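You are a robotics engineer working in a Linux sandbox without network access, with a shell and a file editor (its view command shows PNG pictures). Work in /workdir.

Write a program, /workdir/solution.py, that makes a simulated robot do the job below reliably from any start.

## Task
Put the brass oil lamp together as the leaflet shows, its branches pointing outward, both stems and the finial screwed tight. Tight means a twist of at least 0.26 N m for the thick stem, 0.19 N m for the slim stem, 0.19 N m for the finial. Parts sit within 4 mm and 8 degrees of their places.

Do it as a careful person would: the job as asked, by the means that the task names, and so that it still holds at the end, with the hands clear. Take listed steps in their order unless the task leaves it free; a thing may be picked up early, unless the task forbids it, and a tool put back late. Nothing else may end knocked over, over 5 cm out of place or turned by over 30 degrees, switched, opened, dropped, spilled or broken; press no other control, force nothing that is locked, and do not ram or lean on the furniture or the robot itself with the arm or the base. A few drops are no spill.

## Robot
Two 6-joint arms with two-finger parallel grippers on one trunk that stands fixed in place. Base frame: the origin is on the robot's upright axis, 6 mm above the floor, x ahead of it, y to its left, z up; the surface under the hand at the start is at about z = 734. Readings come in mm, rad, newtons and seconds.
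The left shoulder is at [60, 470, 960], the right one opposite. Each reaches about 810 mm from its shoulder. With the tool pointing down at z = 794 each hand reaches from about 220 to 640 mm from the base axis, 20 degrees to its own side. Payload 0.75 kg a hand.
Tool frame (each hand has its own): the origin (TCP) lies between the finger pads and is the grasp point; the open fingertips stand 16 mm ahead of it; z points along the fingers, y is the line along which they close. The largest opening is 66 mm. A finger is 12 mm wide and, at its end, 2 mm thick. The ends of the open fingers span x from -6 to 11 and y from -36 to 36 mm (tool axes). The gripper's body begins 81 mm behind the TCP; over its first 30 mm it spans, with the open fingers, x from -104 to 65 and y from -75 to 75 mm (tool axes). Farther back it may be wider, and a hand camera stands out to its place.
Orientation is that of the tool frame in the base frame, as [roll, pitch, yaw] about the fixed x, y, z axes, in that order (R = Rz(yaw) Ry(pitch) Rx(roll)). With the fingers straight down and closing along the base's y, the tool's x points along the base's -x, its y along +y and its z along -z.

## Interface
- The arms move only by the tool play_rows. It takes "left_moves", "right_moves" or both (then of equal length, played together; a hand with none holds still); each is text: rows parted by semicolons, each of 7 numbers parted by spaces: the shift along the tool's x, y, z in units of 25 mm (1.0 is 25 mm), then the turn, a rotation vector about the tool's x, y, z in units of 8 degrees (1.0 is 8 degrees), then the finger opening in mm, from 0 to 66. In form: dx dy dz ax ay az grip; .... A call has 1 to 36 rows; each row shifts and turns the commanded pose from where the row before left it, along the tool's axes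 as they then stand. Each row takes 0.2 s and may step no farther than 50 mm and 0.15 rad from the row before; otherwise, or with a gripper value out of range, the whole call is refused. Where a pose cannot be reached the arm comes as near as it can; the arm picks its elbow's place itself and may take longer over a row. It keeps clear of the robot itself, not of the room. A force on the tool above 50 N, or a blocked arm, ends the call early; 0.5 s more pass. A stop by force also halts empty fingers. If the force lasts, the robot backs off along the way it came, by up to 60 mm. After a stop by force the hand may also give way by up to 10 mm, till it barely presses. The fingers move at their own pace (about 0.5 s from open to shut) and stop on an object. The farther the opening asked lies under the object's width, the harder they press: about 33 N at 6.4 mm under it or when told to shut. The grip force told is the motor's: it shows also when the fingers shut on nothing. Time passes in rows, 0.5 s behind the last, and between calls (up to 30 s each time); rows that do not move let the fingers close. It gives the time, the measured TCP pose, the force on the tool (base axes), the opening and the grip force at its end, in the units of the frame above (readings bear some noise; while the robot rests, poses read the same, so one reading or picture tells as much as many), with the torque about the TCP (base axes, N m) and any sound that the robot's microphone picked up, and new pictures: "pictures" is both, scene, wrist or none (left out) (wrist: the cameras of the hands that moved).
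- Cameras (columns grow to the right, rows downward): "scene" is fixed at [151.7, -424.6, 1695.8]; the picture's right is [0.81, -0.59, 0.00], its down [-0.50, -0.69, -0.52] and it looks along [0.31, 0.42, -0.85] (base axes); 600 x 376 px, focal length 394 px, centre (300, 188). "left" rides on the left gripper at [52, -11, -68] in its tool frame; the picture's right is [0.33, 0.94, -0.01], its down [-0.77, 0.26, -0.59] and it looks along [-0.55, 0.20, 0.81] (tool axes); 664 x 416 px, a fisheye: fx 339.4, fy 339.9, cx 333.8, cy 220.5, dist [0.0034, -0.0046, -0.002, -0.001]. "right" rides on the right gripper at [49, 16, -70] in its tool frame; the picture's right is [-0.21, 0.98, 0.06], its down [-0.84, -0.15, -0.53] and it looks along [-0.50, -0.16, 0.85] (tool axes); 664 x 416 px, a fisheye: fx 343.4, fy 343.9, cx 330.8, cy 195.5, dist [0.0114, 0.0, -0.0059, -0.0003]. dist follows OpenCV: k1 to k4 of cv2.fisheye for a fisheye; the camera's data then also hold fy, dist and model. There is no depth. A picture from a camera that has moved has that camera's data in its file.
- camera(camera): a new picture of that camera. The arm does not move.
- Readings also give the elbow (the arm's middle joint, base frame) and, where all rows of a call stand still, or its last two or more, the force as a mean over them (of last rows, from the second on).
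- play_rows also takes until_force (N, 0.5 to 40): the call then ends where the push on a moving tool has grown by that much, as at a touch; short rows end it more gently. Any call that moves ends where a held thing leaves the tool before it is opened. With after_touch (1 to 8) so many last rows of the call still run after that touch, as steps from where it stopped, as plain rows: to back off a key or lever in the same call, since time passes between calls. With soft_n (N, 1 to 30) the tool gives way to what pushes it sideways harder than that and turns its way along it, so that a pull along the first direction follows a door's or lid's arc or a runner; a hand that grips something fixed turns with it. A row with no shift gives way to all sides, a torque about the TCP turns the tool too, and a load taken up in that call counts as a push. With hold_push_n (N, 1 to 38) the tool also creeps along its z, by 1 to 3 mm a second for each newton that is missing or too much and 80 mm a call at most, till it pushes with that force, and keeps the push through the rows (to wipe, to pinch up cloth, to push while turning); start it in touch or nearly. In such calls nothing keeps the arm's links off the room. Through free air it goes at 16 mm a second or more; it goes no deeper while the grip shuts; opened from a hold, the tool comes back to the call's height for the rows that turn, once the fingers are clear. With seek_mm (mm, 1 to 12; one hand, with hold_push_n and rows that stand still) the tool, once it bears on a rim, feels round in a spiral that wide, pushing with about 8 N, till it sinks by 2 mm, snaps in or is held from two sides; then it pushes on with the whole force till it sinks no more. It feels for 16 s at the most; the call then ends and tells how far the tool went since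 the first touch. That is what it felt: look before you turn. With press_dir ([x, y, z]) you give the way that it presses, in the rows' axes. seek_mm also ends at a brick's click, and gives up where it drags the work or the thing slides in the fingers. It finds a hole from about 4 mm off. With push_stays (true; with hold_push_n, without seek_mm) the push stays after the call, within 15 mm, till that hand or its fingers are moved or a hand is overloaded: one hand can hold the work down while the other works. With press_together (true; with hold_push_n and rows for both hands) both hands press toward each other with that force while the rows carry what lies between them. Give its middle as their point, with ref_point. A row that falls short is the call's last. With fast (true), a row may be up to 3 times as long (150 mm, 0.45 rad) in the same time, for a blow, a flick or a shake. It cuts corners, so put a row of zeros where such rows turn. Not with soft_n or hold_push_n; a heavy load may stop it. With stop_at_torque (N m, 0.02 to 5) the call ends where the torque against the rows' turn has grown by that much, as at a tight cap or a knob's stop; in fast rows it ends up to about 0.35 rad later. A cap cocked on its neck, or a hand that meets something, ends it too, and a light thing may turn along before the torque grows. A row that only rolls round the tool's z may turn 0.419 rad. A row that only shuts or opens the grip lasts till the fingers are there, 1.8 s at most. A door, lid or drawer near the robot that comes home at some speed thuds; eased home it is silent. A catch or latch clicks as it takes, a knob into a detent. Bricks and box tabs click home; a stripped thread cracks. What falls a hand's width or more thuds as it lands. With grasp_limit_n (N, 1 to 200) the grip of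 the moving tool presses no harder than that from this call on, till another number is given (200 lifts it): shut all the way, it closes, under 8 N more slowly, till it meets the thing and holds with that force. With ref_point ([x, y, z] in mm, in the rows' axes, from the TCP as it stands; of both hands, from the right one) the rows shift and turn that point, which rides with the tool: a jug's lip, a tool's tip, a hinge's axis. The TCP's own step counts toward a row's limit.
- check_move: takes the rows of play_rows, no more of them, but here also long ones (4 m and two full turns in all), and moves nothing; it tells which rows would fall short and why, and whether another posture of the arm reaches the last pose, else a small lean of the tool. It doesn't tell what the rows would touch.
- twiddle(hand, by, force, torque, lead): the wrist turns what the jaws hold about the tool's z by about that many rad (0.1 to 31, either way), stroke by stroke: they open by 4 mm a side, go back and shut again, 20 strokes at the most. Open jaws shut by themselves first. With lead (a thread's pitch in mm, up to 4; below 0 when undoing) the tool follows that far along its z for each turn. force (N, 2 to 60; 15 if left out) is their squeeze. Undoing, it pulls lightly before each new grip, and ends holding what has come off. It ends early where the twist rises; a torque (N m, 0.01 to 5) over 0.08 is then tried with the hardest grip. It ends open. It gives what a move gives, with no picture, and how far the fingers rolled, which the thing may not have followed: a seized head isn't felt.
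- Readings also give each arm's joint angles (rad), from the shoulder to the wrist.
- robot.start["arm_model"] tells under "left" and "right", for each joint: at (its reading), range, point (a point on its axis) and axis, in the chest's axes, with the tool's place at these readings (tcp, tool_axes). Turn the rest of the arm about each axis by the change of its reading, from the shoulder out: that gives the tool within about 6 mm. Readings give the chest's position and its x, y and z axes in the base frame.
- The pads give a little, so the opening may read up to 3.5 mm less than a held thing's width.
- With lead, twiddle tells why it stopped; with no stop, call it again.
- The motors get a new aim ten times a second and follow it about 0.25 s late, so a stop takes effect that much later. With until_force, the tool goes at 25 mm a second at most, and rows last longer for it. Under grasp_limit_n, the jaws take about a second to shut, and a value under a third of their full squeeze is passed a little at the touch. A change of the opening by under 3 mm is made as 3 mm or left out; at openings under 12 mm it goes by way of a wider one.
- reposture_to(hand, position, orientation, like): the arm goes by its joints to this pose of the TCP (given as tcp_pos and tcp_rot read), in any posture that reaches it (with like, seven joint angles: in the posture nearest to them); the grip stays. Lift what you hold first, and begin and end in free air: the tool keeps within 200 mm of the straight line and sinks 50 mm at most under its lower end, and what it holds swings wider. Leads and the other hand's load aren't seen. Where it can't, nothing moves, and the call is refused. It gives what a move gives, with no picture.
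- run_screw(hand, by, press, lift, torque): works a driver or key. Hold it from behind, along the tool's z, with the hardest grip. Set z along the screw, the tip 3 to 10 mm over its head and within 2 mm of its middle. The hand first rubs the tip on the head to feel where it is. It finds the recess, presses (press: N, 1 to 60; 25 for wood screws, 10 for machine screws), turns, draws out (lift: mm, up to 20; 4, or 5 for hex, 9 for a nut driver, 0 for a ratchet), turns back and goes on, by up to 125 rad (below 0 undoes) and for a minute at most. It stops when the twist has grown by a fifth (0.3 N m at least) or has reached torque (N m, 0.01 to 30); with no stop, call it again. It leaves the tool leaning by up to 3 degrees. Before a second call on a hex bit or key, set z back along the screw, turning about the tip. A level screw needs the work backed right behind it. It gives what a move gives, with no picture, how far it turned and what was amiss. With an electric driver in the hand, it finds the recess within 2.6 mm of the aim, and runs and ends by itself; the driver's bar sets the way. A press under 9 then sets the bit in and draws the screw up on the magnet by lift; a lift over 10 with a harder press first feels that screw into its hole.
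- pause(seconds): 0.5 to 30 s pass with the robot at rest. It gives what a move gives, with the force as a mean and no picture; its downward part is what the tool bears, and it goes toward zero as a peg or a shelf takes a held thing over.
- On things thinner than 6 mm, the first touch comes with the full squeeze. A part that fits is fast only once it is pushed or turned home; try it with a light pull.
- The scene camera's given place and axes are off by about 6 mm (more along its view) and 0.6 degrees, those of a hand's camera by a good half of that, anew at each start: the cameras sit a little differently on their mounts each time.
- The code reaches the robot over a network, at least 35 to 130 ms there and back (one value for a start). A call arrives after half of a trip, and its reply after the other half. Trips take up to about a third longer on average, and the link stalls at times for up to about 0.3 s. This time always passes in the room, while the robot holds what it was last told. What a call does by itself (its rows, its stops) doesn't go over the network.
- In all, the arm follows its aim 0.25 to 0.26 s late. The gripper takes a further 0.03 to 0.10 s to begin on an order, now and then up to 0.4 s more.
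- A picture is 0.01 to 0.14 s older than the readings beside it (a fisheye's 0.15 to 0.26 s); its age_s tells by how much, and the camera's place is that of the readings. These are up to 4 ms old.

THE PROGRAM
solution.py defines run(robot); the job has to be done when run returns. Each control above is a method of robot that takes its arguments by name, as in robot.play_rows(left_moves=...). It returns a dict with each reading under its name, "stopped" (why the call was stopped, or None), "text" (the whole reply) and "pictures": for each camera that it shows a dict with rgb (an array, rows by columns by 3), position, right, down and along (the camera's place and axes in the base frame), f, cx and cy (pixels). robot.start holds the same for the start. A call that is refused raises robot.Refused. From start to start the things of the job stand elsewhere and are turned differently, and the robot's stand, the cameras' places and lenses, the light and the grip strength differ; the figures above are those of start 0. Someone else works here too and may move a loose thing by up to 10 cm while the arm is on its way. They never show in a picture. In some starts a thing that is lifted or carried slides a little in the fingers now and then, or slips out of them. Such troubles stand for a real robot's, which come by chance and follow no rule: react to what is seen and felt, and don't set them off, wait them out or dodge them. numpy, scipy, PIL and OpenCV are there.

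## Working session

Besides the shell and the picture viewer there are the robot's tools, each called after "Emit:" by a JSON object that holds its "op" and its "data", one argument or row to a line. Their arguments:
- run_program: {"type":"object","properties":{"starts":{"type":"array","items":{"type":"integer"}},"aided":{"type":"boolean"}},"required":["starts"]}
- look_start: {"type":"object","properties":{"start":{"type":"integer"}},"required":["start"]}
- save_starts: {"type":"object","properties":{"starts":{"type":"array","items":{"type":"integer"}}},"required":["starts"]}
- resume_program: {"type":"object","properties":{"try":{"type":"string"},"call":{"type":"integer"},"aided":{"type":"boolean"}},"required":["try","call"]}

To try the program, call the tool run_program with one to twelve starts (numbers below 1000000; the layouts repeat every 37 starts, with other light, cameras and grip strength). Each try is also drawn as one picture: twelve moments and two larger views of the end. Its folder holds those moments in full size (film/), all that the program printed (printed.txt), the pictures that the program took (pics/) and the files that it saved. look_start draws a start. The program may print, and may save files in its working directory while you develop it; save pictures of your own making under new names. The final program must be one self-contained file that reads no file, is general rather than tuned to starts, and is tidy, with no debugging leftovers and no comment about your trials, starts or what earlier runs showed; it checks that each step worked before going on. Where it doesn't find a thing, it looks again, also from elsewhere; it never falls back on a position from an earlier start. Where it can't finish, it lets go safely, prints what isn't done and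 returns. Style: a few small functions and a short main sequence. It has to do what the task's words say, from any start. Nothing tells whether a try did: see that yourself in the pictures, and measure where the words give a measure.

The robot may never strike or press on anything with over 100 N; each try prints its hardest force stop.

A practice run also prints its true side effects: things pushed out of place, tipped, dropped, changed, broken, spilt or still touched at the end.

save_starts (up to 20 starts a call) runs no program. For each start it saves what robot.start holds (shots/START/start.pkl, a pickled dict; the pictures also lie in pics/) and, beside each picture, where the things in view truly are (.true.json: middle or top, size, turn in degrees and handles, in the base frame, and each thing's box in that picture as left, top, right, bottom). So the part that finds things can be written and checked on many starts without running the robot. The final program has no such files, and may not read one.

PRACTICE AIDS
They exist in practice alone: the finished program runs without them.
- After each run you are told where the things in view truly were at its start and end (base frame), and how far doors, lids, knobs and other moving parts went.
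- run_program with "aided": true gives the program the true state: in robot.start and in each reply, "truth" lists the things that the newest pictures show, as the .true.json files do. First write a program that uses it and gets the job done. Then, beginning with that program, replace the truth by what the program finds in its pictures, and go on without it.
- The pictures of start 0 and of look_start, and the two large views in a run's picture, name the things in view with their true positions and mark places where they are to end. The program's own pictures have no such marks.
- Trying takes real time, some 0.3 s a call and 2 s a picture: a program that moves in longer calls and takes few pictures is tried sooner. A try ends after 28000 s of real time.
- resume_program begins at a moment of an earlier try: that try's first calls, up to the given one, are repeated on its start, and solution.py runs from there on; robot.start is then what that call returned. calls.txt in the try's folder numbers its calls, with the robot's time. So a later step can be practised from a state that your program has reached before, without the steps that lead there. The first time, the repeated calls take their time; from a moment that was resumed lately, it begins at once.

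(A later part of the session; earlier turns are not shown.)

```bash
cd /workdir && cat src/a_math.py src/b_arm.py
```

```text
import collections
import copy
import functools
import itertools

import cv2
import numpy as np
from scipy import ndimage
from scipy.linalg import block_diag
from scipy.spatial.distance import cdist
from scipy.spatial.transform import Rotation

# ---------------------------------------------------------------- geometry (mm, rad)

X, Y, Z = np.eye(3)
inv = np.linalg.inv


class Trouble(Exception):
    """A step did not go as planned."""


def chunks(rows, size):
    return np.array_split(rows, len(rows) // size + 1)


def dot(a, b):
    return np.einsum('...i,...i', a, b)


def norm(v):
    return np.sqrt(dot(v, v))


def unit(v):
    v = np.asarray(v, float)
    return v / (norm(v)[..., None] + 1e-12)


def pose(rotation=np.eye(3), at=(0, 0, 0)):
    rotation, at = np.asarray(rotation), np.asarray(at)
    T = np.zeros(np.broadcast_shapes(rotation.shape[:-2], at.shape[:-1]) + (4, 4))
    T[..., :3, :3], T[..., :3, 3], T[..., 3, 3] = rotation, at, 1
    return T


def shift(by):
    return pose(at=by)


def turn(axis, angle):
    """Poses turned about the coordinate axis 0, 1 or 2."""
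    T = pose(at=np.zeros(np.shape(angle) + (3,)))
    i, j = (axis + 1) % 3, (axis + 2) % 3
    T[..., i, i] = T[..., j, j] = np.cos(angle)
    T[..., j, i], T[..., i, j] = np.sin(angle), -np.sin(angle)
    return T


def from_twist(v):
    v = np.array(v, float)
    return pose(Rotation.from_rotvec(v[..., 3:]).as_matrix(), v[..., :3])


def to_twist(T):
    return np.concatenate([T[..., :3, 3], Rotation.from_matrix(T[..., :3, :3]).as_rotvec()], -1)


def frame(at, z, y):
    """Poses with the given z axis and a y axis as near to y as can be."""
    z = unit(z)
    x = unit(np.cross(y, z))
    return pose(np.stack(np.broadcast_arrays(x, np.cross(z, x), z), -1), at)


def apply(T, points):
    """Points (n, 3) moved by one pose or by each of many."""
    points = np.asarray(points, float)
    if points.ndim == 1:
        return T[..., :3, :3] @ points + T[..., :3, 3]
    return points @ np.swapaxes(T[..., :3, :3], -1, -2) + T[..., None, :3, 3]


def between(A, B, step, angle=0.09):
    """Poses on the straight way from A (left out) to B."""
    v = to_twist(inv(A) @ B)
    n = int(np.ceil(max(norm(v[:3]) / step, norm(v[3:]) / angle, 1e-6)))
    return A @ from_twist(np.arange(1, n + 1)[:, None] / n * v)


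def grid(*axes):
    return np.stack(np.meshgrid(*axes, indexing='ij'), -1).reshape(-1, len(axes))


def circle(n):
    return np.arange(n) * 2 * np.pi / n


def cheapest(found):
    return min(found, key=lambda pair: pair[0])[1]


def spread_out(points, count):
    """Some of the points, far from each other, the first of them near their middle."""
    chosen = [points[norm(points - points.mean(0)).argmin()]]
    while len(chosen) < count:
        chosen.append(points[norm(points[:, None] - chosen).min(1).argmax()])
    return np.array(chosen)
# ---------------------------------------------------------------- the arms

JOINT_AXES = (2, 1, 1, 2, 1, 2)
LINKS = ((0, 0, 0), (0, 0, 0), (59.55, 0, 300), (0, 0, 200), (0, 0, 100), (0, 0, 199.7))
JOINT_LOW = np.array([-1.75, -1.0, 0.36, -2.3, 0.2, -2.95])
JOINT_HIGH = np.array([1.75, 1.19, 2.7, 2.3, 2.14, 2.95])
PARK = np.array([0, 0, 1.7, 0, 1.4, 0])
OPEN, PAYLOAD = 66, 7.3
PLAY = np.array([3.5, 10, 6, 2, 2, 5]) * 1e-3
SOFTNESS = 1e-3 / np.array([100, 265, 227, 70, 70, 10])
SAG = np.array([0, 2.7, 2.1, 8, 8, 30]) * 1e-6
LINK_WEIGHTS = ((1, (20, 0, 200), 7.8), (2, (0, 0, 120), 3.9), (3, (0, 0, 50), 3.9),
                (4, (0, 0, 50), 2.0), (5, (-10, 0, -100), 5.9))


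class Kinematics:
    """One arm's links, with the errors of its joint readings, base and camera mount."""

    def __init__(self, name):
        self.name = name
        side = -1 if name == 'left' else 1
        self.signs = np.array([side, 1, 1, side, 1, side])
        self.shoulder = np.array([60, -470 * side, 960.0])
        self.set_errors(np.zeros(18))

    def set_errors(self, errors):
        self.errors = errors
        self.base = shift(self.shoulder) @ from_twist(errors[12:])

    def frames(self, q, true=True):
        T = self.base if true else shift(self.shoulder)
        q = (q + self.errors[:6] * true) * self.signs
        out = []
        for k in range(6):
            step = turn(JOINT_AXES[k], q[..., k])
            step[..., :3, 3] = LINKS[k]
            T = T @ step
            out.append(T)
        return out

    def forward(self, q, true=True):
        return self.frames(q, true)[-1]

    def inverse(self, T, true=True):
        """Joint readings for tool poses; NaN beyond the reach."""
        T = inv(self.base if true else shift(self.shoulder)) @ T
        wrist = T[..., :3, 3] - LINKS[5][2] * T[..., :3, 2]
        upper, lower, crook = np.hypot(59.55, 300), 300, np.arctan2(59.55, 300)
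        with np.errstate(invalid='ignore'):
            bend = np.arccos((norm(wrist) ** 2 - upper ** 2 - lower ** 2) / (2 * upper * lower))
        yaw = np.arctan2(wrist[..., 1], wrist[..., 0])
        lift = np.arccos(wrist[..., 2] / norm(wrist)) - crook
        lift = lift - np.arctan2(lower * np.sin(bend), upper + lower * np.cos(bend))
        M = turn(1, -lift - bend - crook) @ turn(2, -yaw) @ T
        twist, pitch = np.arctan2(M[..., 1, 2], M[..., 0, 2]), np.arccos(np.clip(M[..., 2, 2], -1, 1))
        M = turn(1, -pitch) @ turn(2, -twist) @ M
        q = np.stack([yaw, lift, bend + crook, twist, pitch, np.arctan2(M[..., 1, 0], M[..., 0, 0])], -1)
        return q * self.signs - self.errors[:6] * true

    def jacobian(self, q, link=5, point=(0, 0, 0)):
        """Shift and turn of a point on a link for each joint's turn: (..., joint, 6)."""
        frames = self.frames(q)
        at = apply(frames[link], point)
        rows = []
        for k, T in enumerate(frames):
            axis = T[..., :3, JOINT_AXES[k]] * self.signs[k] * (k <= link)
            rows.append(np.concatenate([np.cross(axis, at - T[..., :3, 3]), axis], -1))
        return np.stack(rows, -2)


def in_range(q, slack=0):
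    return ((q > JOINT_LOW - slack) & (q < JOINT_HIGH + slack)).all(-1)


class Arm(Kinematics):
    """Drives one soft arm, aiming ahead of its sag, its load and its joints' friction."""

    def __init__(self, name, robot):
        super().__init__(name)
        self.robot = robot
        self.read(robot.start)
        picture = robot.start['pictures'][name]
        self.lens, self.told_mount = Lens(picture), inv(self.told) @ camera_pose(picture)
        self.grip, self.held, self.grasp = OPEN, None, None
        self.lean = np.zeros(6)
        self.relax()

    def read(self, reply):
        get = lambda key: reply[f'{self.name}_{key}']
        self.told = pose(Rotation.from_euler('xyz', get('tcp_rot')).as_matrix(), get('tcp_pos'))
        coarse, fine = np.delete(get('joint angles'), 2), self.inverse(self.told, False)
        self.q = fine if np.abs(fine - coarse).max() < 0.01 else coarse
        self.width, self.torque = get('gripper_width'), np.array(get('wrist_torque'))
        return reply

    @property
    def tool(self):
        return self.forward(self.q)

    @property
    def mount(self):
        return self.told_mount @ from_twist(self.errors[6:12])

    @property
    def has_lost_hold(self):
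        return self.held and self.width < self.grasp.width - 3

    def carried(self):
        """The held part, placed in the room."""
        return Part(self.held.shape, self.tool @ self.held.pose)

    def lead(self, q, push=0.0):
        """How far the joints' aim has to lie from q for the arm to stay there and push down."""
        weight = sum(w * self.jacobian(q, link, at)[..., 2] for link, at, w in LINK_WEIGHTS)
        load = self.held.shape.weight if self.held else 0
        return SAG * weight + SOFTNESS * self.jacobian(q)[..., 2] * (load - push)

    def relax(self):
        """In free air the readings show where the aim is."""
        self.goal = self.q
        self.aim = self.q + self.lead(self.q) + PLAY * self.lean

    def play(self, aims, **options):
        poses = self.forward(np.vstack([self.aim, aims]), False)
        poses = np.concatenate([poses[:1], *(between(A, B, 48, 0.145) for A, B in zip(poses, poses[1:]))])
        steps = to_twist(inv(poses[:-1]) @ poses[1:]) / np.repeat([25, np.radians(8)], 3)
        rows = [' '.join(f'{v:.5f}' for v in (*step, self.grip)) for step in steps]
        self.aim = aims[-1]
        for first in range(0, len(rows), 36):
            moves = {self.name + '_moves': ';'.join(rows[first:first + 36])}
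            try:
                reply = self.read(self.robot.play_rows(**moves, **options))
            except self.robot.Refused as refusal:
                self.relax()
                raise Trouble(f'a move was refused ({refusal})')
            if reply['stopped'] or 'out of reach' in reply['text']:
                self.goal = self.aim = self.q
                raise Trouble(reply['stopped'] or 'out of reach')

    def follow(self, path, push=0.0, free=True, rest=1, **options):
        path = np.array(path)
        if np.isnan(path).any():
            raise Trouble('out of reach')
        aims = path + self.lead(path, np.reshape(push, (-1, 1)))
        for aim, q in zip(aims, path):
            self.lean = np.clip(self.lean + (q - self.goal) / 0.0015, -1, 1)
            self.goal = q
            aim += PLAY * self.lean
        self.play(np.vstack([aims] + [aims[-1]] * rest), **options)
        if free and norm((self.tool - self.forward(self.goal))[:3, 3]) > 30:
            self.give_way()
            self.relax()
            raise Trouble('the arm is held up')
        if free:
            self.relax()

    def give_way(self):
        """Stays where the arm is, without pressing on anything."""
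        self.goal, self.lean = self.q, np.zeros(6)
        self.follow([self.goal], free=False)

    def go(self, *waypoints):
        path, last = [], self.goal
        for q in waypoints:
            probe = self.forward(np.linspace(last, q, 13))
            steps = to_twist(inv(probe[:-1]) @ probe[1:])
            count = 12 * max(norm(steps[:, :3]).max() / 35, norm(steps[:, 3:]).max() / 0.115)
            path.extend(np.linspace(last, q, int(count) + 2)[1:])
            last = q
        self.follow(path)

    def slide(self, T, step=15, **options):
        self.follow(self.inverse(between(self.forward(self.goal), T, step)), **options)

    def jaws(self, width, **options):
        self.grip = width
        self.play(np.array([self.aim] * 2), **options)

    def picture(self):
        self.read(self.robot.pause(seconds=0.5))
        return View(self, self.robot.camera(camera=self.name)['pictures'][self.name])

    def creep(self, T, point=(0, 0, 0), step=2.5):
        """Goes on to T in short steps; the wrist keeps a point of the tool on its line."""
        start, target = apply(self.tool, point), apply(T, point)
        way = -Z if abs(unit(target - start)[2]) > 0.93 else T[:3, 2]
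        count = max(1, int(round((target - start) @ way / step)))
        trace = []  # DEV
        for left in range(count, 0, -1):
            miss = target - apply(self.tool, point)
            trace.append(-miss)  # DEV
            goal = self.inverse(shift(way * (miss @ way) / left) @ self.forward(self.goal))
            across = np.eye(3) - np.outer(way, way)
            levers = across @ self.jacobian(self.q, point=point)[3:5, :3].T
            gain = max(0.45, 0.9 - 0.2 * (count - left))
            goal[3:5] += gain * np.linalg.solve(levers.T @ levers + 1000 * np.eye(2), levers.T @ miss)
            self.lean[np.abs(goal - self.goal) < 2e-4] = 0
            self.follow([goal], free=False, rest=0)
        debug('   creep', ' '.join('%.1f,%.1f,%.1f' % tuple(e) for e in trace[-1:] + [apply(self.tool, point) - target]))  # DEV

    def sink(self, depth, push):
        """Lowers the tool by a depth or till it is held up, and then lets what is under it bear its load and a push."""
        for _ in range(count := int(max(depth, 0) / 4) + 1):
            self.slide(shift(-depth / count * Z) @ self.forward(self.goal), free=False, rest=0)
            if (self.tool - self.forward(self.goal))[2, 3] > 4:
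                break
        self.follow([self.goal], self.held.shape.weight + push, free=False)

    def stir(self, radius):
        """Rubs the held part round on what bears it, so that it finds a seat that it has just missed."""
        offsets = radius * np.sin(np.linspace(0, np.pi, 35))[:, None] * apply(turn(2, 0.7 * np.arange(35)), X)
        self.follow(self.inverse(shift(offsets) @ self.forward(self.goal)), self.held.shape.weight + 2, free=False)

    def wiggle(self, depth, push):
        """Pushes the held part down while rocking it, so that it doesn't stay wedged."""
        angles, sizes = 0.8 * np.arange(18), 0.04 * np.sin(np.linspace(0, np.pi, 18))
        rocked = turn(0, sizes * np.cos(angles)) @ turn(1, sizes * np.sin(angles)) @ turn(2, sizes * np.sin(0.6 * angles))
        path = self.inverse(shift(-np.linspace(0, depth * Z, 18)) @ self.carried().pose @ rocked @ inv(self.held.pose))
        self.follow(path, self.held.shape.weight + push, free=False)

    def is_fast(self):
        """Turns the held part in a little, and tells whether it then withstands a light pull."""
        self.give_way()
        self.slide(self.carried().pose @ turn(2, -0.2) @ inv(self.held.pose), push=3, free=False)
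        self.give_way()
        height, self.lean = self.tool[2, 3], np.clip(self.jacobian(self.q)[:, 2] / 50, -1, 1)
        self.follow([self.goal], -5, free=False)
        fast = self.tool[2, 3] < height + 1.2
        debug('  pulled', round(self.tool[2, 3] - height, 1))  # DEV
        self.give_way()
        return fast

    @property
    def roll(self):
        return self.goal[5] * self.signs[5]

    def twist(self, angle, push=0.0, free=False, rest=0):
        """Rolls the tool about its z, and tells the torque against that."""
        turned = self.goal + [0, 0, 0, 0, 0, angle * self.signs[5]]
        self.follow(np.linspace(self.goal, turned, int(abs(angle) / 0.11) + 2)[1:], push, free, rest)
        return -self.torque @ self.told[:3, 2]
```

```bash
cd /workdir && cat src/k_hands.py src/l_lamp.py
```

```text
# ---------------------------------------------------------------- taking and leaving parts


def come_to(world, arm, T, way, least):
    travel(world, arm, arm.inverse(stand_off(world, arm, T, way, least)))


def let_go(world, arm, opening):
    """Opens the hand, which leaves its part to the world, and draws it back."""
    part = arm.held and arm.carried()
    arm.held = None
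    arm.give_way()
    arm.jaws(opening)
    world.parts += [part] if part else []
    retreat(world, arm, -arm.tool[:3, 2])
    arm.grip = OPEN
    return part


def close_on(world, arm, part, grasp):
    T, arm.grip = part.pose @ grasp.pose, grasp.opening
    arm.slide(T @ shift(-28 * Z), 8)
    arm.creep(T, 10 * Z, 4)
    arm.jaws(0)
    debug('  seize', arm.name, part, 'width', arm.width, round(grasp.width, 1), 'tool z', T[:3, 2], 'at', grasp.pose[:3, 3].round())  # DEV
    if not -3.5 < arm.width - grasp.width < 4.5:
        let_go(world, arm, grasp.opening)
        raise Trouble(f'the fingers missed the {part.name}')


def seize(world, arm, part, grasp, views):
    """Closes a hand on a part, after a last look that it is still there."""
    T = part.pose @ grasp.pose
    come_to(world, arm, T, -T[:3, 2], 60)
    confirm(world, part, [*views, snap(world, arm)])
    close_on(world, arm, part, grasp)
    world.parts.remove(part)
    held = inv(arm.tool) @ part.pose
    arm.held = Part(part.shape, shift(-(held @ grasp.pose)[1, 3] * Y) @ held)
    arm.grasp = grasp.copy()
    arm.grasp.width = arm.width


def lift(world, arm):
    """Raises the held part till it has room, but lets go of it if it doesn't come."""
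    T, height = stand_off(world, arm, arm.forward(arm.goal), Z), arm.tool[2, 3]
    if T[2, 3] > height + 15:
        arm.slide(shift((height + 20 - T[2, 3]) * Z) @ T, 10, free=False)
        debug('  lifted', round(arm.tool[2, 3] - height, 1))  # DEV
        if arm.tool[2, 3] < height + 5:
            raise Trouble(f'the {let_go(world, arm, arm.grasp.opening).name} is stuck')
    arm.slide(T, 10)


def pick(world, arm, part, grasp, views):
    park(world, world.other(arm))
    seize(world, arm, part, grasp, views if views[0].arm is arm else examine(world, arm, part))
    lift(world, arm)


def set_down(world, arm):
    """Lowers the held part till it rests in a free place."""
    park(world, world.other(arm))
    rest = best_rest(world, arm, arm.carried(), hold(arm), 2)[2]
    if rest is None:
        raise Trouble(f'there is no place for the {arm.held.name}')
    come_to(world, arm, rest @ inv(arm.held.pose), Z, 30)
    part = arm.carried()
    settle([([part], arm.tool, IN_HAND / 2)], [snap(world, arm)])
    debug('  in hand', to_twist(inv(arm.tool) @ part.pose @ inv(arm.held.pose)))  # DEV
    arm.held.pose = inv(arm.tool) @ part.pose
    T = rest @ inv(arm.held.pose)
    arm.slide(shift(12 * Z) @ T, 8)
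    arm.sink((arm.tool - T)[2, 3] + 1, 1)
    debug('  set down', (arm.tool - T)[:3, 3])  # DEV
    let_go(world, arm, arm.grasp.opening)


def drag(world, arm, part, way, views):
    """Slides a part by its stud over the table, taking some of its weight off that."""
    options = grasps(part.shape, by_stud=True).ravel()
    ends = np.array([part.pose, shift(way) @ part.pose])[:, None] @ options.pose
    costs = access(world, arm, ends, options.opening, 3).sum(0) + np.nan_to_num(np.ptp(arm.inverse(ends), axis=0)).sum(-1)
    options = best_first(options, costs - 2 * np.abs(ends[0, :, :3, 1] @ unit(way)))
    if not len(options):
        raise Trouble(f'the {part.name} cannot be grasped')
    seize(world, arm, part, options[0], views)
    target, held, arm.held = arm.tool[:3, 3] + way, arm.held, None
    relief = min(0.4 * part.shape.weight, PAYLOAD)
    try:
        for _ in range(4):
            arm.slide(shift((target - arm.tool[:3, 3]) * [1, 1, 0]) @ arm.forward(arm.goal), 8, push=-relief, free=False)
            debug('  dragged', arm.tool[:3, 3] - target)  # DEV
    finally:
        arm.held = held
        let_go(world, arm, OPEN)


def hand_over(world, giver, meeting, grasp):
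    taker = world.other(giver)
    travel(world, giver, giver.inverse(meeting))
    part = giver.carried()
    world.parts.append(part)
    try:
        seize(world, taker, part, grasp, examine(world, taker, part))
    finally:
        world.parts = [other for other in world.parts if other is not part]
    giver.held = None
    let_go(world, giver, giver.grasp.opening)
    park(world, giver)
    return taker


def ways_to_take(world, part, squeeze_by):
    return {arm: found for arm in world.arms if len(found := pick_options(world, arm, part, squeeze_by))}


def in_the_way(world, wanted):
    """The loose parts that keep the hands from their best grasps on the wanted ones."""
    bare = copy.copy(world)
    for part in wanted:
        bare.parts = [*world.lamp, part]
        for arm, options in ways_to_take(bare, part, 3).items():
            balls = arm_balls(arm, arm.inverse(part.pose @ options[0].pose), options[0].opening)
            yield from (other for other in world.loose() if other is not part and (other.distance(balls[:, :3]) < balls[:, 3] + 8).any())


def fetch(world, name):
    """Picks up a part that is about to roll away, else such a part, else one that lies in its way, and tells the arm."""
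    search(world, name)
    wanted, teetering = world.loose(name), filter(world.teeters, world.loose())
    for parts, squeeze_by in (teetering, 0), (wanted, 0), (wanted, 3), (in_the_way(world, wanted), 3), (wanted, 6):
        ranked = [(min(found[0].cost for found in options.values()), part)
                  for part in parts if (options := ways_to_take(world, part, squeeze_by))]
        for _, part in sorted(ranked, key=lambda pair: pair[0]):
            arm = world.nearest(part.middle)
            park(world, world.other(arm))
            views = examine(world, arm, part)
            if plan := plan_pick(world, part, ways_to_take(world, part, squeeze_by), part.name == name):
                pick(world, plan[0], part, plan[1], views)
                return plan[0]
    part = wanted[world.doubt % len(wanted)]
    arm = world.nearest(part.middle)
    views = examine(world, arm, part)
    if name in STUDS:
        drag(world, arm, part, 40 * unit((arm.shoulder - part.middle) * [1, 1, 0]), views)
    raise Trouble(f'the {name} could not be picked up where it lay')
# ---------------------------------------------------------------- building the lamp


def place_foot(world):
    """Slides the foot, which is too heavy to lift, to where both arms can work on it, and returns it once it is there."""
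    world.lamp.clear()
    search(world, 'foot')
    foot = world.loose('foot')[0]
    world.site = lamp_spot(world, foot) if world.site is None else world.site
    arm = world.nearest((world.site + foot.middle) / 2)
    arm = world.other(arm) if world.doubt % 3 == 2 else arm
    park(world, world.other(arm))
    views = examine(world, arm, foot)
    way = (world.site - foot.middle) * [1, 1, 0]
    if norm(way) > 14 + 4 * world.doubt:
        return drag(world, arm, foot, way, views)
    world.lamp.append(foot)
    return foot


def sight(world, arm, seat, views):
    """Measures the lamp and the held part together, and tells whether the views show the one and the other."""
    views = [*views, snap(world, arm)]
    if arm.has_lost_hold:
        raise Trouble(f'the {seat.name} has slipped out')
    part = arm.carried()
    measure(world, views, [seat.carrier], ([part], arm.tool, IN_HAND))
    debug('  in hand', to_twist(inv(arm.tool) @ part.pose @ inv(arm.held.pose)), 'off', to_twist(inv(seat.home(part)) @ part.pose)[:5], 'like %.2f %.2f' % tuple(likeness(p, views, [part, *world.parts]) for p in (part, seat.carrier)), 'lamp', world.lamp[0].pose[:3, 3])  # DEV
    keep_fit(world, views, part)  # DEV
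    seen = likeness(part, views, world.parts) >= 0
    if seen:
        arm.held.pose = inv(arm.tool) @ part.pose
    return max(likeness(mounted, views, [part, *world.parts]) for mounted in world.lamp) > 0.2, seen


def aim(world, arm, seat, home):
    """Holds a part over its seat while the other hand's camera watches from the side, and tells the tool's pose that seats it."""
    helper = world.other(arm)
    arm.slide(shift((seat.depth + 18) * Z + 8 * seat.outward) @ home, 8)
    lamp_seen, part_seen = sight(world, arm, seat, watch(world, helper, seat, arm.carried(), 2))
    if not lamp_seen:
        spot_lamp(world, watch(world, helper, seat, seat.carrier, 2))
        raise Trouble('the lamp is not where it was')
    home = seat.home(arm.carried()) @ inv(arm.held.pose)
    if not part_seen or np.isinf(access(world, arm, home[None], arm.width + 4, 3)):
        raise Trouble(f'the {seat.name} has shifted in the hand')
    return home


def lower(arm, seat, home, feel_round):
    """Lowers the held part onto its seat. A thread that catches may stop the arm with its jerk."""
    shape = arm.held.shape
    try:
        arm.slide(shift((seat.depth + 12) * Z) @ home, 3)
        arm.creep(shift((seat.depth - 1) * Z) @ home, apply(arm.held.pose, shape.skin[:, 2].min() * Z))
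        arm.sink(seat.depth, 3)
        debug('  sunk', (arm.tool - home)[:3, 3], 'lean %.0f' % np.degrees(np.arccos(-0.9999 * home[2, 2])))  # DEV
        if feel_round and (arm.tool - home)[2, 3] > 0.7 * seat.depth:
            arm.stir(4)
            debug('  stirred', (arm.tool - home)[:3, 3])  # DEV
        for push in 7, 10:
            *aside, left = (arm.tool - home)[:3, 3]
            if shape.name not in TIGHT and 1.5 < left < seat.depth - 2 and np.hypot(*aside) < seat.leeway:
                arm.wiggle(left, push)
                debug('  wiggled', (arm.tool - home)[:3, 3])  # DEV
    except Trouble:
        if arm.has_lost_hold:
            raise
        arm.give_way()


def is_home(arm, seat, home):
    """Whether the held part is on its seat or on the start of its thread, which for the finial is the stud's very tip."""
    seen, felt = (arm.carried().pose - seat.pose)[:3, 3], (arm.tool - home)[:3, 3]
    height = (seen[2] + felt[2]) / 2
    if max(norm(seen[:2]), norm(felt[:2])) > seat.leeway or height < -4:
        return False
    if seat.name not in TIGHT:
        return height < 3
    return height < seat.depth + 4 and (seat.name != 'finial' and height < 0.7 * seat.depth or arm.is_fast())


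def insert(world, arm):
    """Brings the held part onto a free seat, and returns that."""
    seats, tools, costs = seat_options(world, arm, arm.held.shape, hold(arm), 2)
    best = np.unravel_index(costs.argmin(), costs.shape)
    seat, home = seats[best[0]], tools[best]
    come_to(world, arm, shift((seat.depth + 20) * Z) @ home, unit(Z + 3 * seat.outward), 20)
    for attempt in range(4):
        home = shift(world.chance.normal(0, 0.4 * attempt, 3) * [1, 1, 0]) @ aim(world, arm, seat, home)
        lower(arm, seat, home, attempt > 0)
        sight(world, arm, seat, [snap(world, world.other(arm))])
        if is_home(arm, seat, home):
            return seat
        arm.slide(shift((seat.depth + 20 - (arm.tool - home)[2, 3]) * Z) @ arm.tool, 8)
    raise Trouble(f'the {seat.name} does not go onto its seat')


def inspect(world, part, enough=0.1):
    """Tells how high a part of the lamp sits over its seat. If it is not there, it counts as loose again."""
    arm, seat, taken = world.builder, part.seat, []
    park(world, world.other(arm))
    for _ in range(2):
        part.pose = seat.home(part)
        taken = watch(world, arm, seat, part, 2, taken)
        views = taken[-2:]
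        spot_lamp(world, views)
        measure(world, views, [seat.carrier], ([part], part.pose, ANYWHERE / 2))
        off, score = to_twist(inv(seat.home(part)) @ part.pose), likeness(part, views, world.parts)
        debug('  inspect', part.name, off, round(score, 2), 'lamp', world.lamp[0].pose[:3, 3])  # DEV
        keep_fit(world, views)  # DEV
        if score > enough and norm(off[:2]) < 3.5 and norm(off[3:5]) < 0.14 and off[2] < 3 + seat.depth * (part.name in TIGHT):
            part.pose = seat.home(part)
            return off[2]
    if part.name in TIGHT and -0.1 < score < SEEN:
        raise Trouble(f'the {part.name} cannot be made out')
    world.lamp.remove(part)
    raise Trouble(f'the {part.name} does not sit on its seat')


def fallen_home(world, name):
    """A missing part that has dropped onto its seat, if there is one."""
    for seat in free_seats(world, name) if world.shapes[name] in world.missing() else []:
        if world.doubt or any(norm(spot - seat.pose[:3, 3]) < 120 for spot in world.lost):
            part = Part(world.shapes[name], seat.pose, seat)
            world.parts.append(part)
            world.lamp.append(part)
            try:
                inspect(world, part, SEEN)
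                return part
            except Trouble:
                world.parts, world.lamp = ([other for other in parts if other is not part] for parts in (world.parts, world.lamp))


def grip_upright(world, part, roll):
    """Closes the nearer hand from above on a part of the lamp, its wrist rolled about so far."""
    arm, table = world.builder, grasps(part.shape)
    options = table[:, table.cost[0].argmin()].copy()
    options.pose, options.opening = shift(3 * Z) @ options.pose, OPEN
    grasp = options[np.abs(arm.inverse(part.pose @ options.pose)[:, 5] * arm.signs[5] - roll).argmin()]
    park(world, world.other(arm))
    come_to(world, arm, part.pose @ grasp.pose, Z, 60)
    close_on(world, arm, part, grasp)
    return arm, (part.pose @ grasp.pose)[2, 3]


def tighten(arm, needed, idle):
    """Turns on, pressing the lamp onto the table so that it stays behind, and tells whether the torque was reached."""
    torques = []
    for push in 4, 10, 18, 10:
        arm.twist(0.15, push)
        torques.append(np.mean([arm.twist(0.02, push) for _ in range(4)]) - idle)
        debug('  tighten', push, round(torques[-1], 2), round(idle, 2))  # DEV
        if not 0.1 < torques[-1] < needed + 0.09:
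            break
    return max(torques) > needed


def screw(world, part):
    """Screws a part of the lamp down in strokes until it is tight."""
    arm, height = grip_upright(world, part, -ROLL_RANGE)
    width, torques = arm.width, [0.1] * 3
    for _ in range(18):
        places = []
        while arm.roll < ROLL_RANGE - 0.5:
            torques.append(arm.twist(0.6, 3))
            places.append(arm.tool[:3, 3])
            if torques[-1] > np.median(torques) + 0.13 and arm.roll < ROLL_RANGE - 0.5:
                debug('  stroke', np.array(torques[-len(places):]))  # DEV
                if tighten(arm, TIGHT[part.name], np.median(torques)):
                    return let_go(world, arm, OPEN)
        debug('  stroke', np.array(torques[-len(places):]), np.mean(places, 0), np.ptp(places, axis=0), arm.width)  # DEV
        axis = np.array([*np.mean(places, 0)[:2], height])
        arm.give_way()
        arm.jaws(OPEN)
        arm.slide(frame(axis + 12 * Z, -Z, arm.tool[:3, 1]))
        arm.twist(-ROLL_RANGE - arm.roll, free=True)
        arm.creep(frame(axis, -Z, arm.tool[:3, 1]), step=3)
        arm.jaws(0)
        if abs(arm.width - width) > 3:
            raise Trouble(f'the {part.name} has left its stud')
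    raise Trouble(f'the {part.name} does not get tight')


def turn_lamp(world):
    """Turns the lamp by its slim stem if the hub's sockets lie awkwardly for the arm."""
    arm, hub, stem = world.builder, *world.lamp[3:]
    angle = (np.pi / 4 - socket_bearing(world, hub.pose)) % (np.pi / 2)
    if abs(angle - np.pi / 4) < 0.35:
        grip_upright(world, stem, 0)
        arm.twist(angle)
        let_go(world, arm, OPEN)
        for part in world.lamp:
            part.pose = shift(stem.middle) @ turn(2, -angle) @ shift(-stem.middle) @ part.pose
        spot_lamp(world, watch(world, arm, hub.seat, hub, 2))
        debug('  turned', round(angle, 2), np.arctan2(*((hub.middle - arm.shoulder) @ hub.pose[:3, :2])[::-1]) % (np.pi / 2))  # DEV


def can_seat(world, arm, name):
    return arm.held.name == name and len(seatable(world, arm, arm.held.shape, hold(arm), 2))


def mount(world, name):
    """Takes a part to its seat and returns it or, if it can't get there as it is held, takes it to a better place."""
    if world.lamp[-1].name == 'slim stem' and not world.doubt:
        turn_lamp(world)
    arm = fetch(world, name)
    for _ in range(2):
        if arm.held.name == name and not can_seat(world, arm, name) and (plan := plan_handover(world, arm, arm.held.shape, hold(arm))):
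            arm = hand_over(world, arm, *plan[1:])
    if not can_seat(world, arm, name):
        return set_down(world, arm)
    seat = insert(world, arm)
    part = let_go(world, arm, arm.grasp.opening)
    part.seat = seat
    world.lamp.append(part)
    return part


def secure(world, part):
    """Makes sure that a part sits on its seat, and screws it tight if it has a thread."""
    if part.seat:
        inspect(world, part)
    if part.name in TIGHT:
        screw(world, part)
        if inspect(world, part) > 2.5:
            raise Trouble(f'the {part.name} is not down yet')


def free_hands(world):
    """After a trouble, sets down what the hands still hold and notes where they lost something."""
    for arm in sorted(world.arms, key=lambda arm: bool(arm.held)):
        if arm.has_lost_hold:
            world.lost.append(arm.tool[:3, 3])
            arm.held = None
        if arm.held:
            lift(world, arm)
            set_down(world, arm)
        elif arm.grip < OPEN:
            let_go(world, arm, min(arm.width + 12, OPEN))
        elif clearance(world, arm, arm.q) < 12:
            retreat(world, arm, -arm.tool[:3, 2])
    if world.doubt:
        for arm in world.chance.permutation(world.arms):
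            park(world, arm)


def put_in_place(world, name, part=None):
    """Does one step of the leaflet, anew after each trouble, and tells whether it worked."""
    for attempt in range(14):
        world.doubt = attempt // 2
        checkpoint(world, name)  # DEV
        try:
            free_hands(world)
            if part not in world.lamp:
                on_site = len(world.lamp) > 1 or any(norm((foot.middle - world.site)[:2]) < 45 for foot in world.lamp)
                part = fallen_home(world, name) or mount(world, name) if on_site else place_foot(world)
            if part in world.lamp and part.name == name:
                secure(world, part)
                return True
        except (Trouble, ValueError) as trouble:
            print(f'{name}: {trouble}; trying again')
            on_trouble(world)  # DEV
    return False


LEAFLET = ['foot', 'drip dish', 'thick stem', 'hub', 'slim stem', *['branch'] * 4, *['cup'] * 4, 'spouted dish', 'finial']


def build(world):
    for step, name in enumerate(LEAFLET):
        if not put_in_place(world, name):
            return print('Not done:', ', '.join(LEAFLET[step:]))
    if not all(put_in_place(world, 'cup', part) for part in list(world.lamp) if part.name == 'cup'):
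        print('Not done: a cup has come off again')


def clear_hands(world):
    for _ in range(3):
        try:
            free_hands(world)
            return [park(world, arm) for arm in world.arms]
        except Trouble as trouble:
            print(f'The hands are not clear yet: {trouble}')


def run(robot):
    world = find_bench(robot)
    if world is None:
        return print('Not done:', ', '.join(LEAFLET))
    build(world)
    clear_hands(world)
```

```bash
cd /workdir && cat src/g_world.py src/h_motion.py src/j_watch.py
```

```text
# ---------------------------------------------------------------- what stands around

# Boxes on the boards: x, y and half the size along x, y, and the height of the top.
BLOCKS = [(x, *rest) for x in (-105, -35, 35, 105) for rest in ((-100, 11, 11, 40), (-46, 8, 5, 25))]
PEGS = [(-105, y, 2.5, 2.5, 21) for y in (-90, 0, 90)]
PLATFORM, MAST = np.array([185, 900, 845]), np.array([230, 260, 2000])
HALF_TABLE = 760


def box_distance(points, half):
    beyond = np.abs(points) - half
    return norm(np.maximum(beyond, 0)) + np.minimum(beyond.max(-1), 0)


def map_distance(region):
    return np.float32(5 * (ndimage.distance_transform_edt(~region) - ndimage.distance_transform_edt(region)))


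def on_map(layer, points):
    return sample(layer, (points[..., 1] - MAP_Y[0]) / 5, (points[..., 0] - MAP_X[0]) / 5)


def darkness(views, spots):
    """How much darker the views show spots than what lies right around them."""
    points = spots[:, None] + 7.5 * np.array([0 * X, X, Y, -X, -Y])
    found = []
    for view in views:
        pixels = view.project(points)
        light = at(view.rgb[..., 0].astype(np.float32), pixels)[at(view.open, pixels).all(1)] + 5
        found.extend(np.log(light[:, 1:].mean(1) / light[:, 0]) if norm(view.eye - spots.mean(0)) < 400 else [])
    return np.median(found)


class World:
    """The arms, the table, the boards with their blocks and pegs, and the parts that no hand holds."""

    def __init__(self, arms, bench, views):
        self.arms, self.height, self.scale, self.boards = arms, *bench[:2], board_poses(bench)
        self.shapes = {name: Shape(name, self.scale) for name in SOLIDS}
        self.parts, self.lamp, self.lost, self.hints = [], [], [], np.zeros((0, 3))
        self.chance, self.doubt, self.site = np.random.default_rng(0), 0, None
        self.place_boxes(views)
        self.map_table(views)

    def place_boxes(self, views):
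        ways = [board @ turn(2, yaw) for board in self.boards for yaw in (0, np.pi)]
        spots = lambda boxes, z: self.scale * np.array([(x, y, z) for x, y, *_ in boxes])
        blocked = np.argmax([darkness(views, apply(T, spots(BLOCKS[::2], 40))) for T in ways])
        pegged = max(ways[:2] if blocked > 1 else ways[2:], key=lambda T: darkness(views, apply(T, spots(PEGS, 15))))
        self.boxes = [(T @ shift(self.scale * np.array([x, y, 0])), self.scale * np.array(half))
                      for T, boxes in ((ways[blocked], BLOCKS), (pegged, PEGS)) for x, y, *half in boxes + [(0, 0, *BOARD)]]

    def map_table(self, views):
        """Maps the distance to where the bare table ends, and to the leaflet and the cloths that lie at its back."""
        cells = grid(MAP_X, MAP_Y, [self.height + 1]).reshape(len(MAP_X), -1, 3)
        green = from_above(views, 'table', self.height) > 0.4 * from_above(views, 'open', self.height)
        wide = map_distance(map_distance(green | (self.ground_distance(cells) < 0)) > 36) < 38
        outskirts = (np.abs(cells[..., 0] - 480) > 315) | (np.abs(cells[..., 1]) > 710)
        beyond = ndimage.binary_propagation(wide & outskirts, mask=wide)
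        self.inland, self.foreign = map_distance(beyond), map_distance(beyond & (cells[..., 0] > 480))

    def missing(self):
        known = [part.name for part in self.parts + [arm.held for arm in self.arms if arm.held]]
        return [shape for shape in self.shapes.values() for _ in range(shape.count - known.count(shape.name))]

    def loose(self, name=None):
        return [part for part in self.parts if part not in self.lamp and name in (None, part.name)]

    def other(self, arm):
        return self.arms[arm is self.arms[0]]

    def nearest(self, point):
        return min(self.arms, key=lambda arm: norm(arm.shoulder - point))

    @property
    def builder(self):
        return self.nearest(self.site)

    def ground_distance(self, points):
        gaps = points[..., 2] - self.height
        low = gaps < 110
        points, least = points[low], gaps[low]
        for T, half in self.boxes:
            near = np.abs(points[:, 1] - T[1, 3]) < norm(half[:2]) + 70
            least[near] = np.minimum(least[near], box_distance(apply(inv(T), points[near]), half))
        gaps[low] = least
        return gaps

    def aside(self, points):
        return np.abs(points[..., 1] - self.boards[:, 1, 3].mean())

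    def is_table(self, points):
        return (on_map(self.inland, points) > 0) & (self.aside(points) < HALF_TABLE) & (points[..., 0] < MAP_X[-1])

    def distance(self, points, ignore=()):
        """The distance to anything but the arms. The leaflet is tall and leans back, and walls may stand at the table's ends."""
        height, aside = points[..., 2] - self.height, self.aside(points)
        foreign = np.maximum(on_map(self.foreign, points) + 0.25 * height, height - np.where(aside < 410, 270, 35))
        robot = np.minimum(box_distance(points, PLATFORM), box_distance(points + 300 * X, MAST))
        gaps = np.minimum.reduce([self.ground_distance(points), foreign, robot, HALF_TABLE - aside])
        for part in set(self.parts) - set(ignore):
            near = norm(points - part.middle) < part.shape.radius + 70
            gaps[near] = np.minimum(gaps[near], part.distance(points[near]))
        return gaps

    def has_room(self, part):
        """Whether a part rests on something without reaching into it."""
        points = apply(part.pose, part.shape.body[:100])
        gaps = np.min([self.ground_distance(points)] + [other.distance(points) for other in self.parts if other is not part], 0)
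        return np.mean(gaps < -1) < 0.2 and gaps.min() < 12

    def teeters(self, part):
        """Whether a part that can roll lies on a board's very edge."""
        centres = apply(inv(self.boards) @ part.pose, part.shape.body.mean(0))
        return part.name in TIGHT and -7 < box_distance(centres[:, :2], self.scale * BOARD[:2]).min() < 1

    def screen(self, view):
        """Classifies a view, taking it that a part may lie behind the blocks or the other hand."""
        mask, other = np.ones_like(view.open), self.other(view.arm)
        for piece in *finger_pieces(other.width), *PALM_BOXES:
            view.cover(mask, apply(other.tool, piece.reshape(-1, 3)))
        mask = cv2.erode(mask, np.ones((7, 7), np.uint8))
        for T, half in self.boxes[:len(BLOCKS)]:
            view.cover(mask, apply(T, grid([-half[0], half[0]], [-half[1], half[1]], [14, half[2]])))
        view.classify(mask)
# ---------------------------------------------------------------- moving clear of things

UPPER_ARM = np.array([(0, 0, 0, 78)] + [(0, 0, z, 46) for z in range(100, 300, 60)])
FOREARM = np.array([(0, 0, 0, 52)] + [(0, 0, z, 30) for z in range(60, 261, 40)])
JOINT_LEVERS = np.array([500, 450, 300, 150, 150, 60])


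def arm_balls(arm, q, width, true=True):
    """The arm's balls, its fingers' last: (..., ball, 4)."""
    frames = arm.frames(q, true)
    palm = np.vstack([[*apply(arm.mount, -10 * Z), 17], PALM])
    return np.concatenate([move_balls(frames[1], UPPER_ARM), move_balls(frames[2], FOREARM),
                           move_balls(frames[5], palm), move_balls(frames[5], finger_balls(width))], -2)


def laden_balls(arm, q):
    balls = arm_balls(arm, q, arm.width)
    if arm.held:
        return np.concatenate([balls, move_balls(arm.forward(q) @ arm.held.pose, arm.held.shape.balls)], -2)
    return balls


def gaps_around(world, balls, others):
    """Each of an arm's balls' distance to the world and to other balls; below 0 where the hand meets its own arm."""
    limbs, palm = np.split(balls, len(UPPER_ARM) + len(FOREARM) + np.array([0, len(PALM) - 1]), -2)[:2]
    limbs, palm = limbs[..., None, :], palm[..., None, :, :]
    folded = (norm((limbs - palm)[..., :3]) < (1.15 * limbs + palm)[..., 3] - 1).any((-1, -2))
    gaps = np.minimum(world.distance(balls[..., :3]), ball_distance(balls[..., :3], others)) - balls[..., 3]
    return np.where(folded[..., None], -20, gaps)


def told_gap(arm, q, other):
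    """The gap between either arm's limbs and the other arm as the robot reckons it, going by its readings."""
    own, others, count = arm_balls(arm, q, OPEN, False), arm_balls(other, other.q, OPEN, False), len(UPPER_ARM) + len(FOREARM)
    pairs = (own[..., :count, :], others), (own[..., count:, :], others[:count])
    return np.minimum(*((ball_distance(balls[..., :3], facing) - balls[..., 3]).min(-1) for balls, facing in pairs))


def clearance(world, arm, q, aloof=0):
    """The room around the arm and its load; to be near the table counts as tight."""
    other, balls = world.other(arm), laden_balls(arm, q)
    gaps = gaps_around(world, balls, laden_balls(other, other.q) + [0, 0, 0, aloof])
    gaps = np.minimum(gaps, (balls[..., 2] - balls[..., 3] - world.height) / 3).min(-1)
    return np.minimum(gaps, told_gap(arm, q, other) - 20)


def way_is_free(world, arm, corners, room):
    path = np.vstack([np.linspace(a, b, int(np.abs(b - a) @ JOINT_LEVERS / 25) + 2) for a, b in zip(corners, corners[1:])])
    gaps, gone = clearance(world, arm, path), np.r_[0, np.cumsum(np.abs(np.diff(path, axis=0)) @ JOINT_LEVERS)]
    needed = np.minimum(gaps[0] + room * gone / 300, gaps[-1] + room * (gone[-1] - gone) / 300) - 2
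    return (gaps > np.minimum(needed, room)).all()


def length(*corners):
    return norm(np.diff(corners, axis=0) * JOINT_LEVERS).sum()


def ways_out(world, arm, q, toward, room):
    """Some roomy poses to which the arm gets straight from q."""
    chance = world.chance
    strays = chance.normal([0, -0.4, 0, 0, 0, 0], [0.3, 0.3, 0.4, 0.5, 0.4, 0.5], (200, 6)) * chance.uniform(0.3, 1, (200, 1))
    poses = np.clip(q + chance.random((200, 1)) * chance.random((200, 6)) * (toward - q) + strays, JOINT_LOW, JOINT_HIGH)
    poses = poses[clearance(world, arm, poses) > room]
    return itertools.islice((via for via in poses if way_is_free(world, arm, [q, via], room)), 10)


def detours(world, arm, ends, room):
    yield []
    yield from (np.maximum(ends - [0, lift, 0, 0, 0, 0], JOINT_LOW) for lift in (0.1, 0.2, 0.3, 0.45))
    pairs = itertools.product(ways_out(world, arm, *ends, room), ways_out(world, arm, *ends[::-1], room))
    yield from sorted(pairs, key=lambda pair: length(ends[0], *pair, ends[1]))


def route(world, arm, goal):
    """Joint poses through which the arm gets to a goal without touching anything, or None."""
    for room in sorted({25 + 8 * world.doubt, 25, 12}, reverse=True):
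        for detour in detours(world, arm, np.array([arm.goal, goal]), room):
            if way_is_free(world, arm, [arm.goal, *detour, goal], room):
                return [*detour, goal]


def travel(world, arm, goal):
    corners = None if np.isnan(goal).any() else route(world, arm, goal)
    if corners is None:
        raise Trouble('there is no free way')
    arm.go(*corners)


def park(world, arm):
    if np.abs(arm.q - PARK).max() > 0.15:
        if corners := route(world, arm, PARK):
            return arm.go(*corners)
        travel(world, world.other(arm), PARK)
        travel(world, arm, PARK)


def stand_off(world, arm, T, way, least=20):
    """The nearest pose on a line from T at which the hand has room."""
    poses = shift(np.arange(0, 160, 10)[:, None] * way) @ T
    q = arm.inverse(poses)
    count = max(1, np.cumprod(in_range(q, 0.015)).sum())
    gaps = clearance(world, arm, np.nan_to_num(q[:count]))
    gaps = gaps[:np.cumprod(gaps > np.minimum(np.maximum.accumulate(gaps) - 6, 4)).sum()]
    return poses[(np.minimum(gaps, 15) + np.minimum(np.arange(len(gaps)) * 10, least)).argmax()]


def retreat(world, arm, way):
    arm.slide(stand_off(world, arm, arm.forward(arm.goal), way), 10)


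def snap(world, arm):
    view = arm.picture()
    world.screen(view)
    keep_view(world, view)  # DEV
    return view


def hindrance(world, arm, eyes, points, focus):
    """For each eye, the share of the points that it sees through other things, or against anything but the table."""
    rays, other = unit(points - eyes[:, None]), world.other(arm)
    along = np.linspace(points, eyes[:, None], 16)[1:]
    hidden = np.minimum(ball_distance(along, arm_balls(other, other.q, other.width)), world.ground_distance(along)).min(0) < 0
    for part in set(world.parts) - set(focus):
        hidden |= part.passing(eyes[:, None], rays) < 0
    behind = points + rays * (points[:, 2:] - world.height) / np.maximum(-rays[..., 2:], 0.05)
    return np.maximum(hidden, 0.7 * ~world.is_table(behind)).mean(1)


def look(world, arm, points, focus=(), taken=(), slopes=(45, 60, 80), distances=(160, 210, 280)):
    """A view of some points from a side that the views taken so far lack."""
    middle = points.mean(0)
    bearing, slope, distance = grid(circle(18), np.radians(slopes), distances).T
    sights = turn(2, bearing) @ turn(1, slope + np.pi / 2)
    eyes = middle - distance[:, None] * sights[:, :3, 2]
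    costs = distance / 100 + 4 * hindrance(world, arm, eyes, points, focus) + world.doubt * world.chance.random(len(eyes)) / 2
    costs = costs + sum(4 * (sights[:, :3, 2] @ unit(middle - view.eye)) ** 4 for view in taken)
    rolls = turn(2, circle(16)) @ turn(0, -0.28)
    cameras = (shift(eyes) @ sights)[:, None] @ rolls
    framed = at(arm.lens.opening(arm.mount, OPEN), arm.lens.project(apply(inv(cameras), points))).mean(-1)
    q = arm.inverse(cameras @ inv(arm.mount))
    costs = (costs[:, None] - 5 * framed + np.abs(q - arm.q) @ JOINT_LEVERS / 700)[in_range(q)]
    q = q[in_range(q)][np.argsort(costs)[:600]]
    for goal in q[clearance(world, arm, q, 20) > 18][:40:4]:
        corners = route(world, arm, goal)
        if corners:
            arm.go(*corners)
            return snap(world, arm)
    raise Trouble('there is no place to look from')


def look_around(world, arm, points, count, focus=(), taken=(), **options):
    views = list(taken)
    for _ in range(count):
        views.append(look(world, arm, points, focus, views, **options))
    return views
# ---------------------------------------------------------------- keeping track of the parts

# Joint poses from which a hand's camera sees its half of the table from many sides.
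SURVEY = np.array([
    (0.4, -0.1, 2.2, 0.1, 1.1, 0.0), (0.6, -0.3, 2.3, -0.3, 0.9, 0.8), (0.9, 0.8, 0.7, 0.2, 1.7, 1.0),
    (1.0, 0.9, 0.7, -0.5, 1.2, 2.7), (-0.1, 0.8, 0.9, 0.7, 1.8, 1.7), (0.1, 0.7, 1.1, 0.9, 1.8, 0.3),
    (0.3, 0.8, 1.0, -0.7, 1.8, -1.9), (0.6, 0.8, 0.9, -0.9, 1.6, -2.7), (0.8, 0.6, 1.0, -0.4, 1.1, -2.5),
    (0.5, 0.5, 1.4, 0.0, 0.7, -2.2), (0.4, 0.0, 2.1, 0.3, 0.9, -1.5)])
OUTER_SURVEY = np.array([(0.3, -0.1, 2.2, -0.5, 0.6, -1.5), (0, 0.6, 1.1, 0.2, 1.7, -2.7), (0, 0.6, 1.2, 0.7, 1.3, 2.4)])
IN_HAND = np.array([3, 1.5, 3, 0.03, 0.1, 0.04])
ON_TABLE = np.array([5, 5, 2, 0.006, 0.006, 0.15])
ON_SEAT = np.array([0.5, 0.6, 0.5, 0.03, 0.02, 0.02])
SEEN = 0.45


def tour(arm, poses, lift):
    for q in poses:
        arm.go(q + [0, -lift, lift, 0, 0, 0])
        yield arm.picture()


def scan(arm, lift):
    """Views of an arm's half of the table, the last ones from as far out as its board leaves room for."""
    views = list(tour(arm, SURVEY, lift))
    arm.lens.learn_colours(views)
    _, y, _ = spot_board([view.classify() for view in views])
    views += [view.classify() for view in tour(arm, OUTER_SURVEY - [np.clip((abs(y) - 160) / 500, 0, 0.5), 0, 0, 0, 0, 0], lift)]
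    arm.go(PARK)
    return views


def survey(arms, lift):
    """Looks over the table with both hands, calibrates the arms on it and finds the parts."""
    for arm in arms:
        arm.set_errors(np.zeros(18))
        arm.go(PARK)
    views = [view for arm in arms for view in scan(arm, lift)]
    bench, matched = calibrate(arms, views)
    debug('bench', bench, matched)  # DEV
    if matched < 0.2:
        raise Trouble('the boards were not found')
    for view in views:
        view.place()
    world = World(arms, bench, views)
    for view in views:
        world.screen(view)
        keep_view(world, view)  # DEV
    recognise(world, views, [200, -720], [800, 720])
    return world


def find_bench(robot):
    arms = [Arm(name, robot) for name in ('left', 'right')]
    for lift in 0, 0.12, 0.24:
        try:
            return survey(arms, lift)
        except (Trouble, ValueError) as trouble:
            print(f'{trouble}; looking again from higher up')


def skin_of(*parts):
    return np.vstack([apply(part.pose, part.shape.balls[:12, :3]) for part in parts])


def forget_gone(world, views):
    """Drops the loose parts that the views show not to be in their place."""
    for part in world.loose():
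        near = [view for view in views if view.share(part) > 0.7 and norm(view.eye - part.middle) < 300]
        if len(near) > 1 and likeness(part, near, world.parts) < 0.2 and refit(part, near, world.parts) < 0.35:
            debug('  gone', part)  # DEV
            world.parts.remove(part)


def comb(world, spot):
    """Looks at a spot from all sides and brings the world up to date around it."""
    arm = world.nearest(spot)
    park(world, world.other(arm))
    points = [*spot[:2], world.height + 30] + apply(turn(2, circle(8)), 40 * X)
    views = look_around(world, arm, points, 6, world.loose(), distances=(210, 280))
    forget_gone(world, views)
    recognise(world, views, spot[:2] - 170, spot[:2] + 170)


def search(world, name):
    """Looks for missing parts where one was lost and where stray brass showed, and for a needed one all over the table."""
    hints, world.hints = world.hints[::len(world.hints) // 1500 + 1], world.hints[:0]
    while len(hints) and len(world.lost) < 5:
        world.lost.insert(0, hints[(cdist(hints, hints) < 30).sum(1).argmax()])
        hints = hints[norm(hints - world.lost[0]) > 110]
    while world.lost and world.missing():
        comb(world, world.lost.pop())
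    world.lost = []
    for spot in grid([380, 580], [0, -230, 230, -460, 460], [world.height]):
        if not world.loose(name):
            comb(world, spot)
    if not world.loose(name):
        raise Trouble(f'no {name} is to be seen')


def confirm(world, part, views):
    """Fits a loose part to close views, and forgets it if they don't all show it."""
    score = refit(part, views, world.parts)
    if part.name == 'branch':
        twin = Part(part.shape, part.pose @ shift(world.scale * np.array([73, 0, 5])) @ turn(1, np.pi))
        twin_score = refit(twin, views, set(world.parts) - {part})
        score, part.pose = (twin_score, twin.pose) if twin_score > score else (score, part.pose)
    elif part.pose[2, 2] > 0.997:
        part.pose = frame(part.middle, Z, part.pose[:3, 1]) @ shift(-part.shape.middle)
    debug('  confirm', part, round(score, 2), round(likeness(part, views[-1:], world.parts), 2))  # DEV
    if score < SEEN or likeness(part, views[-1:], world.parts) < -0.1:
        world.parts.remove(part)
        world.lost.append(part.middle)
        raise Trouble(f'the {part.name} is not where it was')


def examine(world, arm, part):
    """Confirms a part in two close views, or in the best two of three."""
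    agreement = lambda pair: refit(copy.copy(part), pair, set(world.parts) - {part})
    views = look_around(world, arm, skin_of(part), 2, [part])
    if agreement(views) < 0.7:
        views = max(itertools.combinations(look_around(world, arm, skin_of(part), 1, [part], views), 2), key=agreement)
    confirm(world, part, views)
    return views


def watch(world, arm, seat, part, count, taken=()):
    """Views from the side of a seat on the lamp and of the part that is meant for it."""
    points = np.vstack([skin_of(part), apply(seat.pose, grid([-6, 6], [-6, 6], [-8, 15]))])
    return look_around(world, arm, points, count, [seat.carrier, part], taken, slopes=(10, 22, 34), distances=(170, 215, 280))


def measure(world, views, rattling=(), *bodies):
    """Fits the lamp to views, and with it further bodies and those of some parts that have play in their seats."""
    foot, apart = world.lamp[0], [part for parts, *_ in bodies for part in parts]
    foot.pose = frame(foot.pose[:3, 3], Z, foot.pose[:3, 1])
    lamp = [part for part in world.lamp if part not in apart]
    for part in lamp[1:]:
        part.pose = part.seat.home(part)
    settle([(lamp, foot.pose, ON_TABLE), *bodies], views, blurs=(4, 3, 2.4, 1.8, 1.3), most=60)
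    own = [([part], part.pose, ON_SEAT) for part in rattling if part.name == 'branch']
    lamp = [part for part in lamp if all(part not in parts for parts, *_ in own)]
    settle([(lamp, foot.pose, ON_TABLE), *own, *bodies], views, blurs=(1.8, 1.3, 1, 0.7, 0.5, 0.5))


def move_lamp(world, views, T):
    move = T @ inv(world.lamp[0].pose)
    for part in world.lamp:
        part.pose = move @ part.pose
    measure(world, views)


def try_lamp(world, views, T):
    """Fits the lamp from a pose of its foot, turning it too, and tells how well it then agrees with the views, and its pose."""
    foot = world.lamp[0]
    move_lamp(world, views, T)
    turned = foot.pose @ turn(2, np.linspace(-0.8, 0.8, 17))
    lamps = [[Part(part.shape, T @ inv(foot.pose) @ part.pose) for part in world.lamp] for T in turned]
    scores = [sum(likeness(part, views, lamp) for part in lamp if part.shape.symmetry < 5) for lamp in lamps]
    move_lamp(world, views, turned[np.argmax(scores)])
    return np.mean([likeness(part, views, world.parts) for part in world.lamp]), foot.pose


def spot_lamp(world, views):
    """Shifts and turns the lamp to where the views show it."""
    foot = world.lamp[0]
    points = np.vstack([apply(part.pose, part.shape.skin[:60] - part.shape.normals[:60]) for part in world.lamp[:5]])
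    steps = grid(*[np.arange(-112, 113, 4)] * 2, [0])
    marks = np.array([at(view.marks, view.project(steps[:, None] + points)) for view in views])
    step = steps[np.argmax(np.minimum(marks, 3 * marks).mean((0, 2)) - norm(steps) / 1000)]
    tries = [try_lamp(world, views, T) for T in [foot.pose] * int(norm(step) > 5) + [shift(step) @ foot.pose]]
    len(tries) > 1 and debug('  spot', step, [round(score, 2) for score, _ in tries])  # DEV
    if tries[-1][0] < tries[0][0]:
        move_lamp(world, views, tries[0][1])
```

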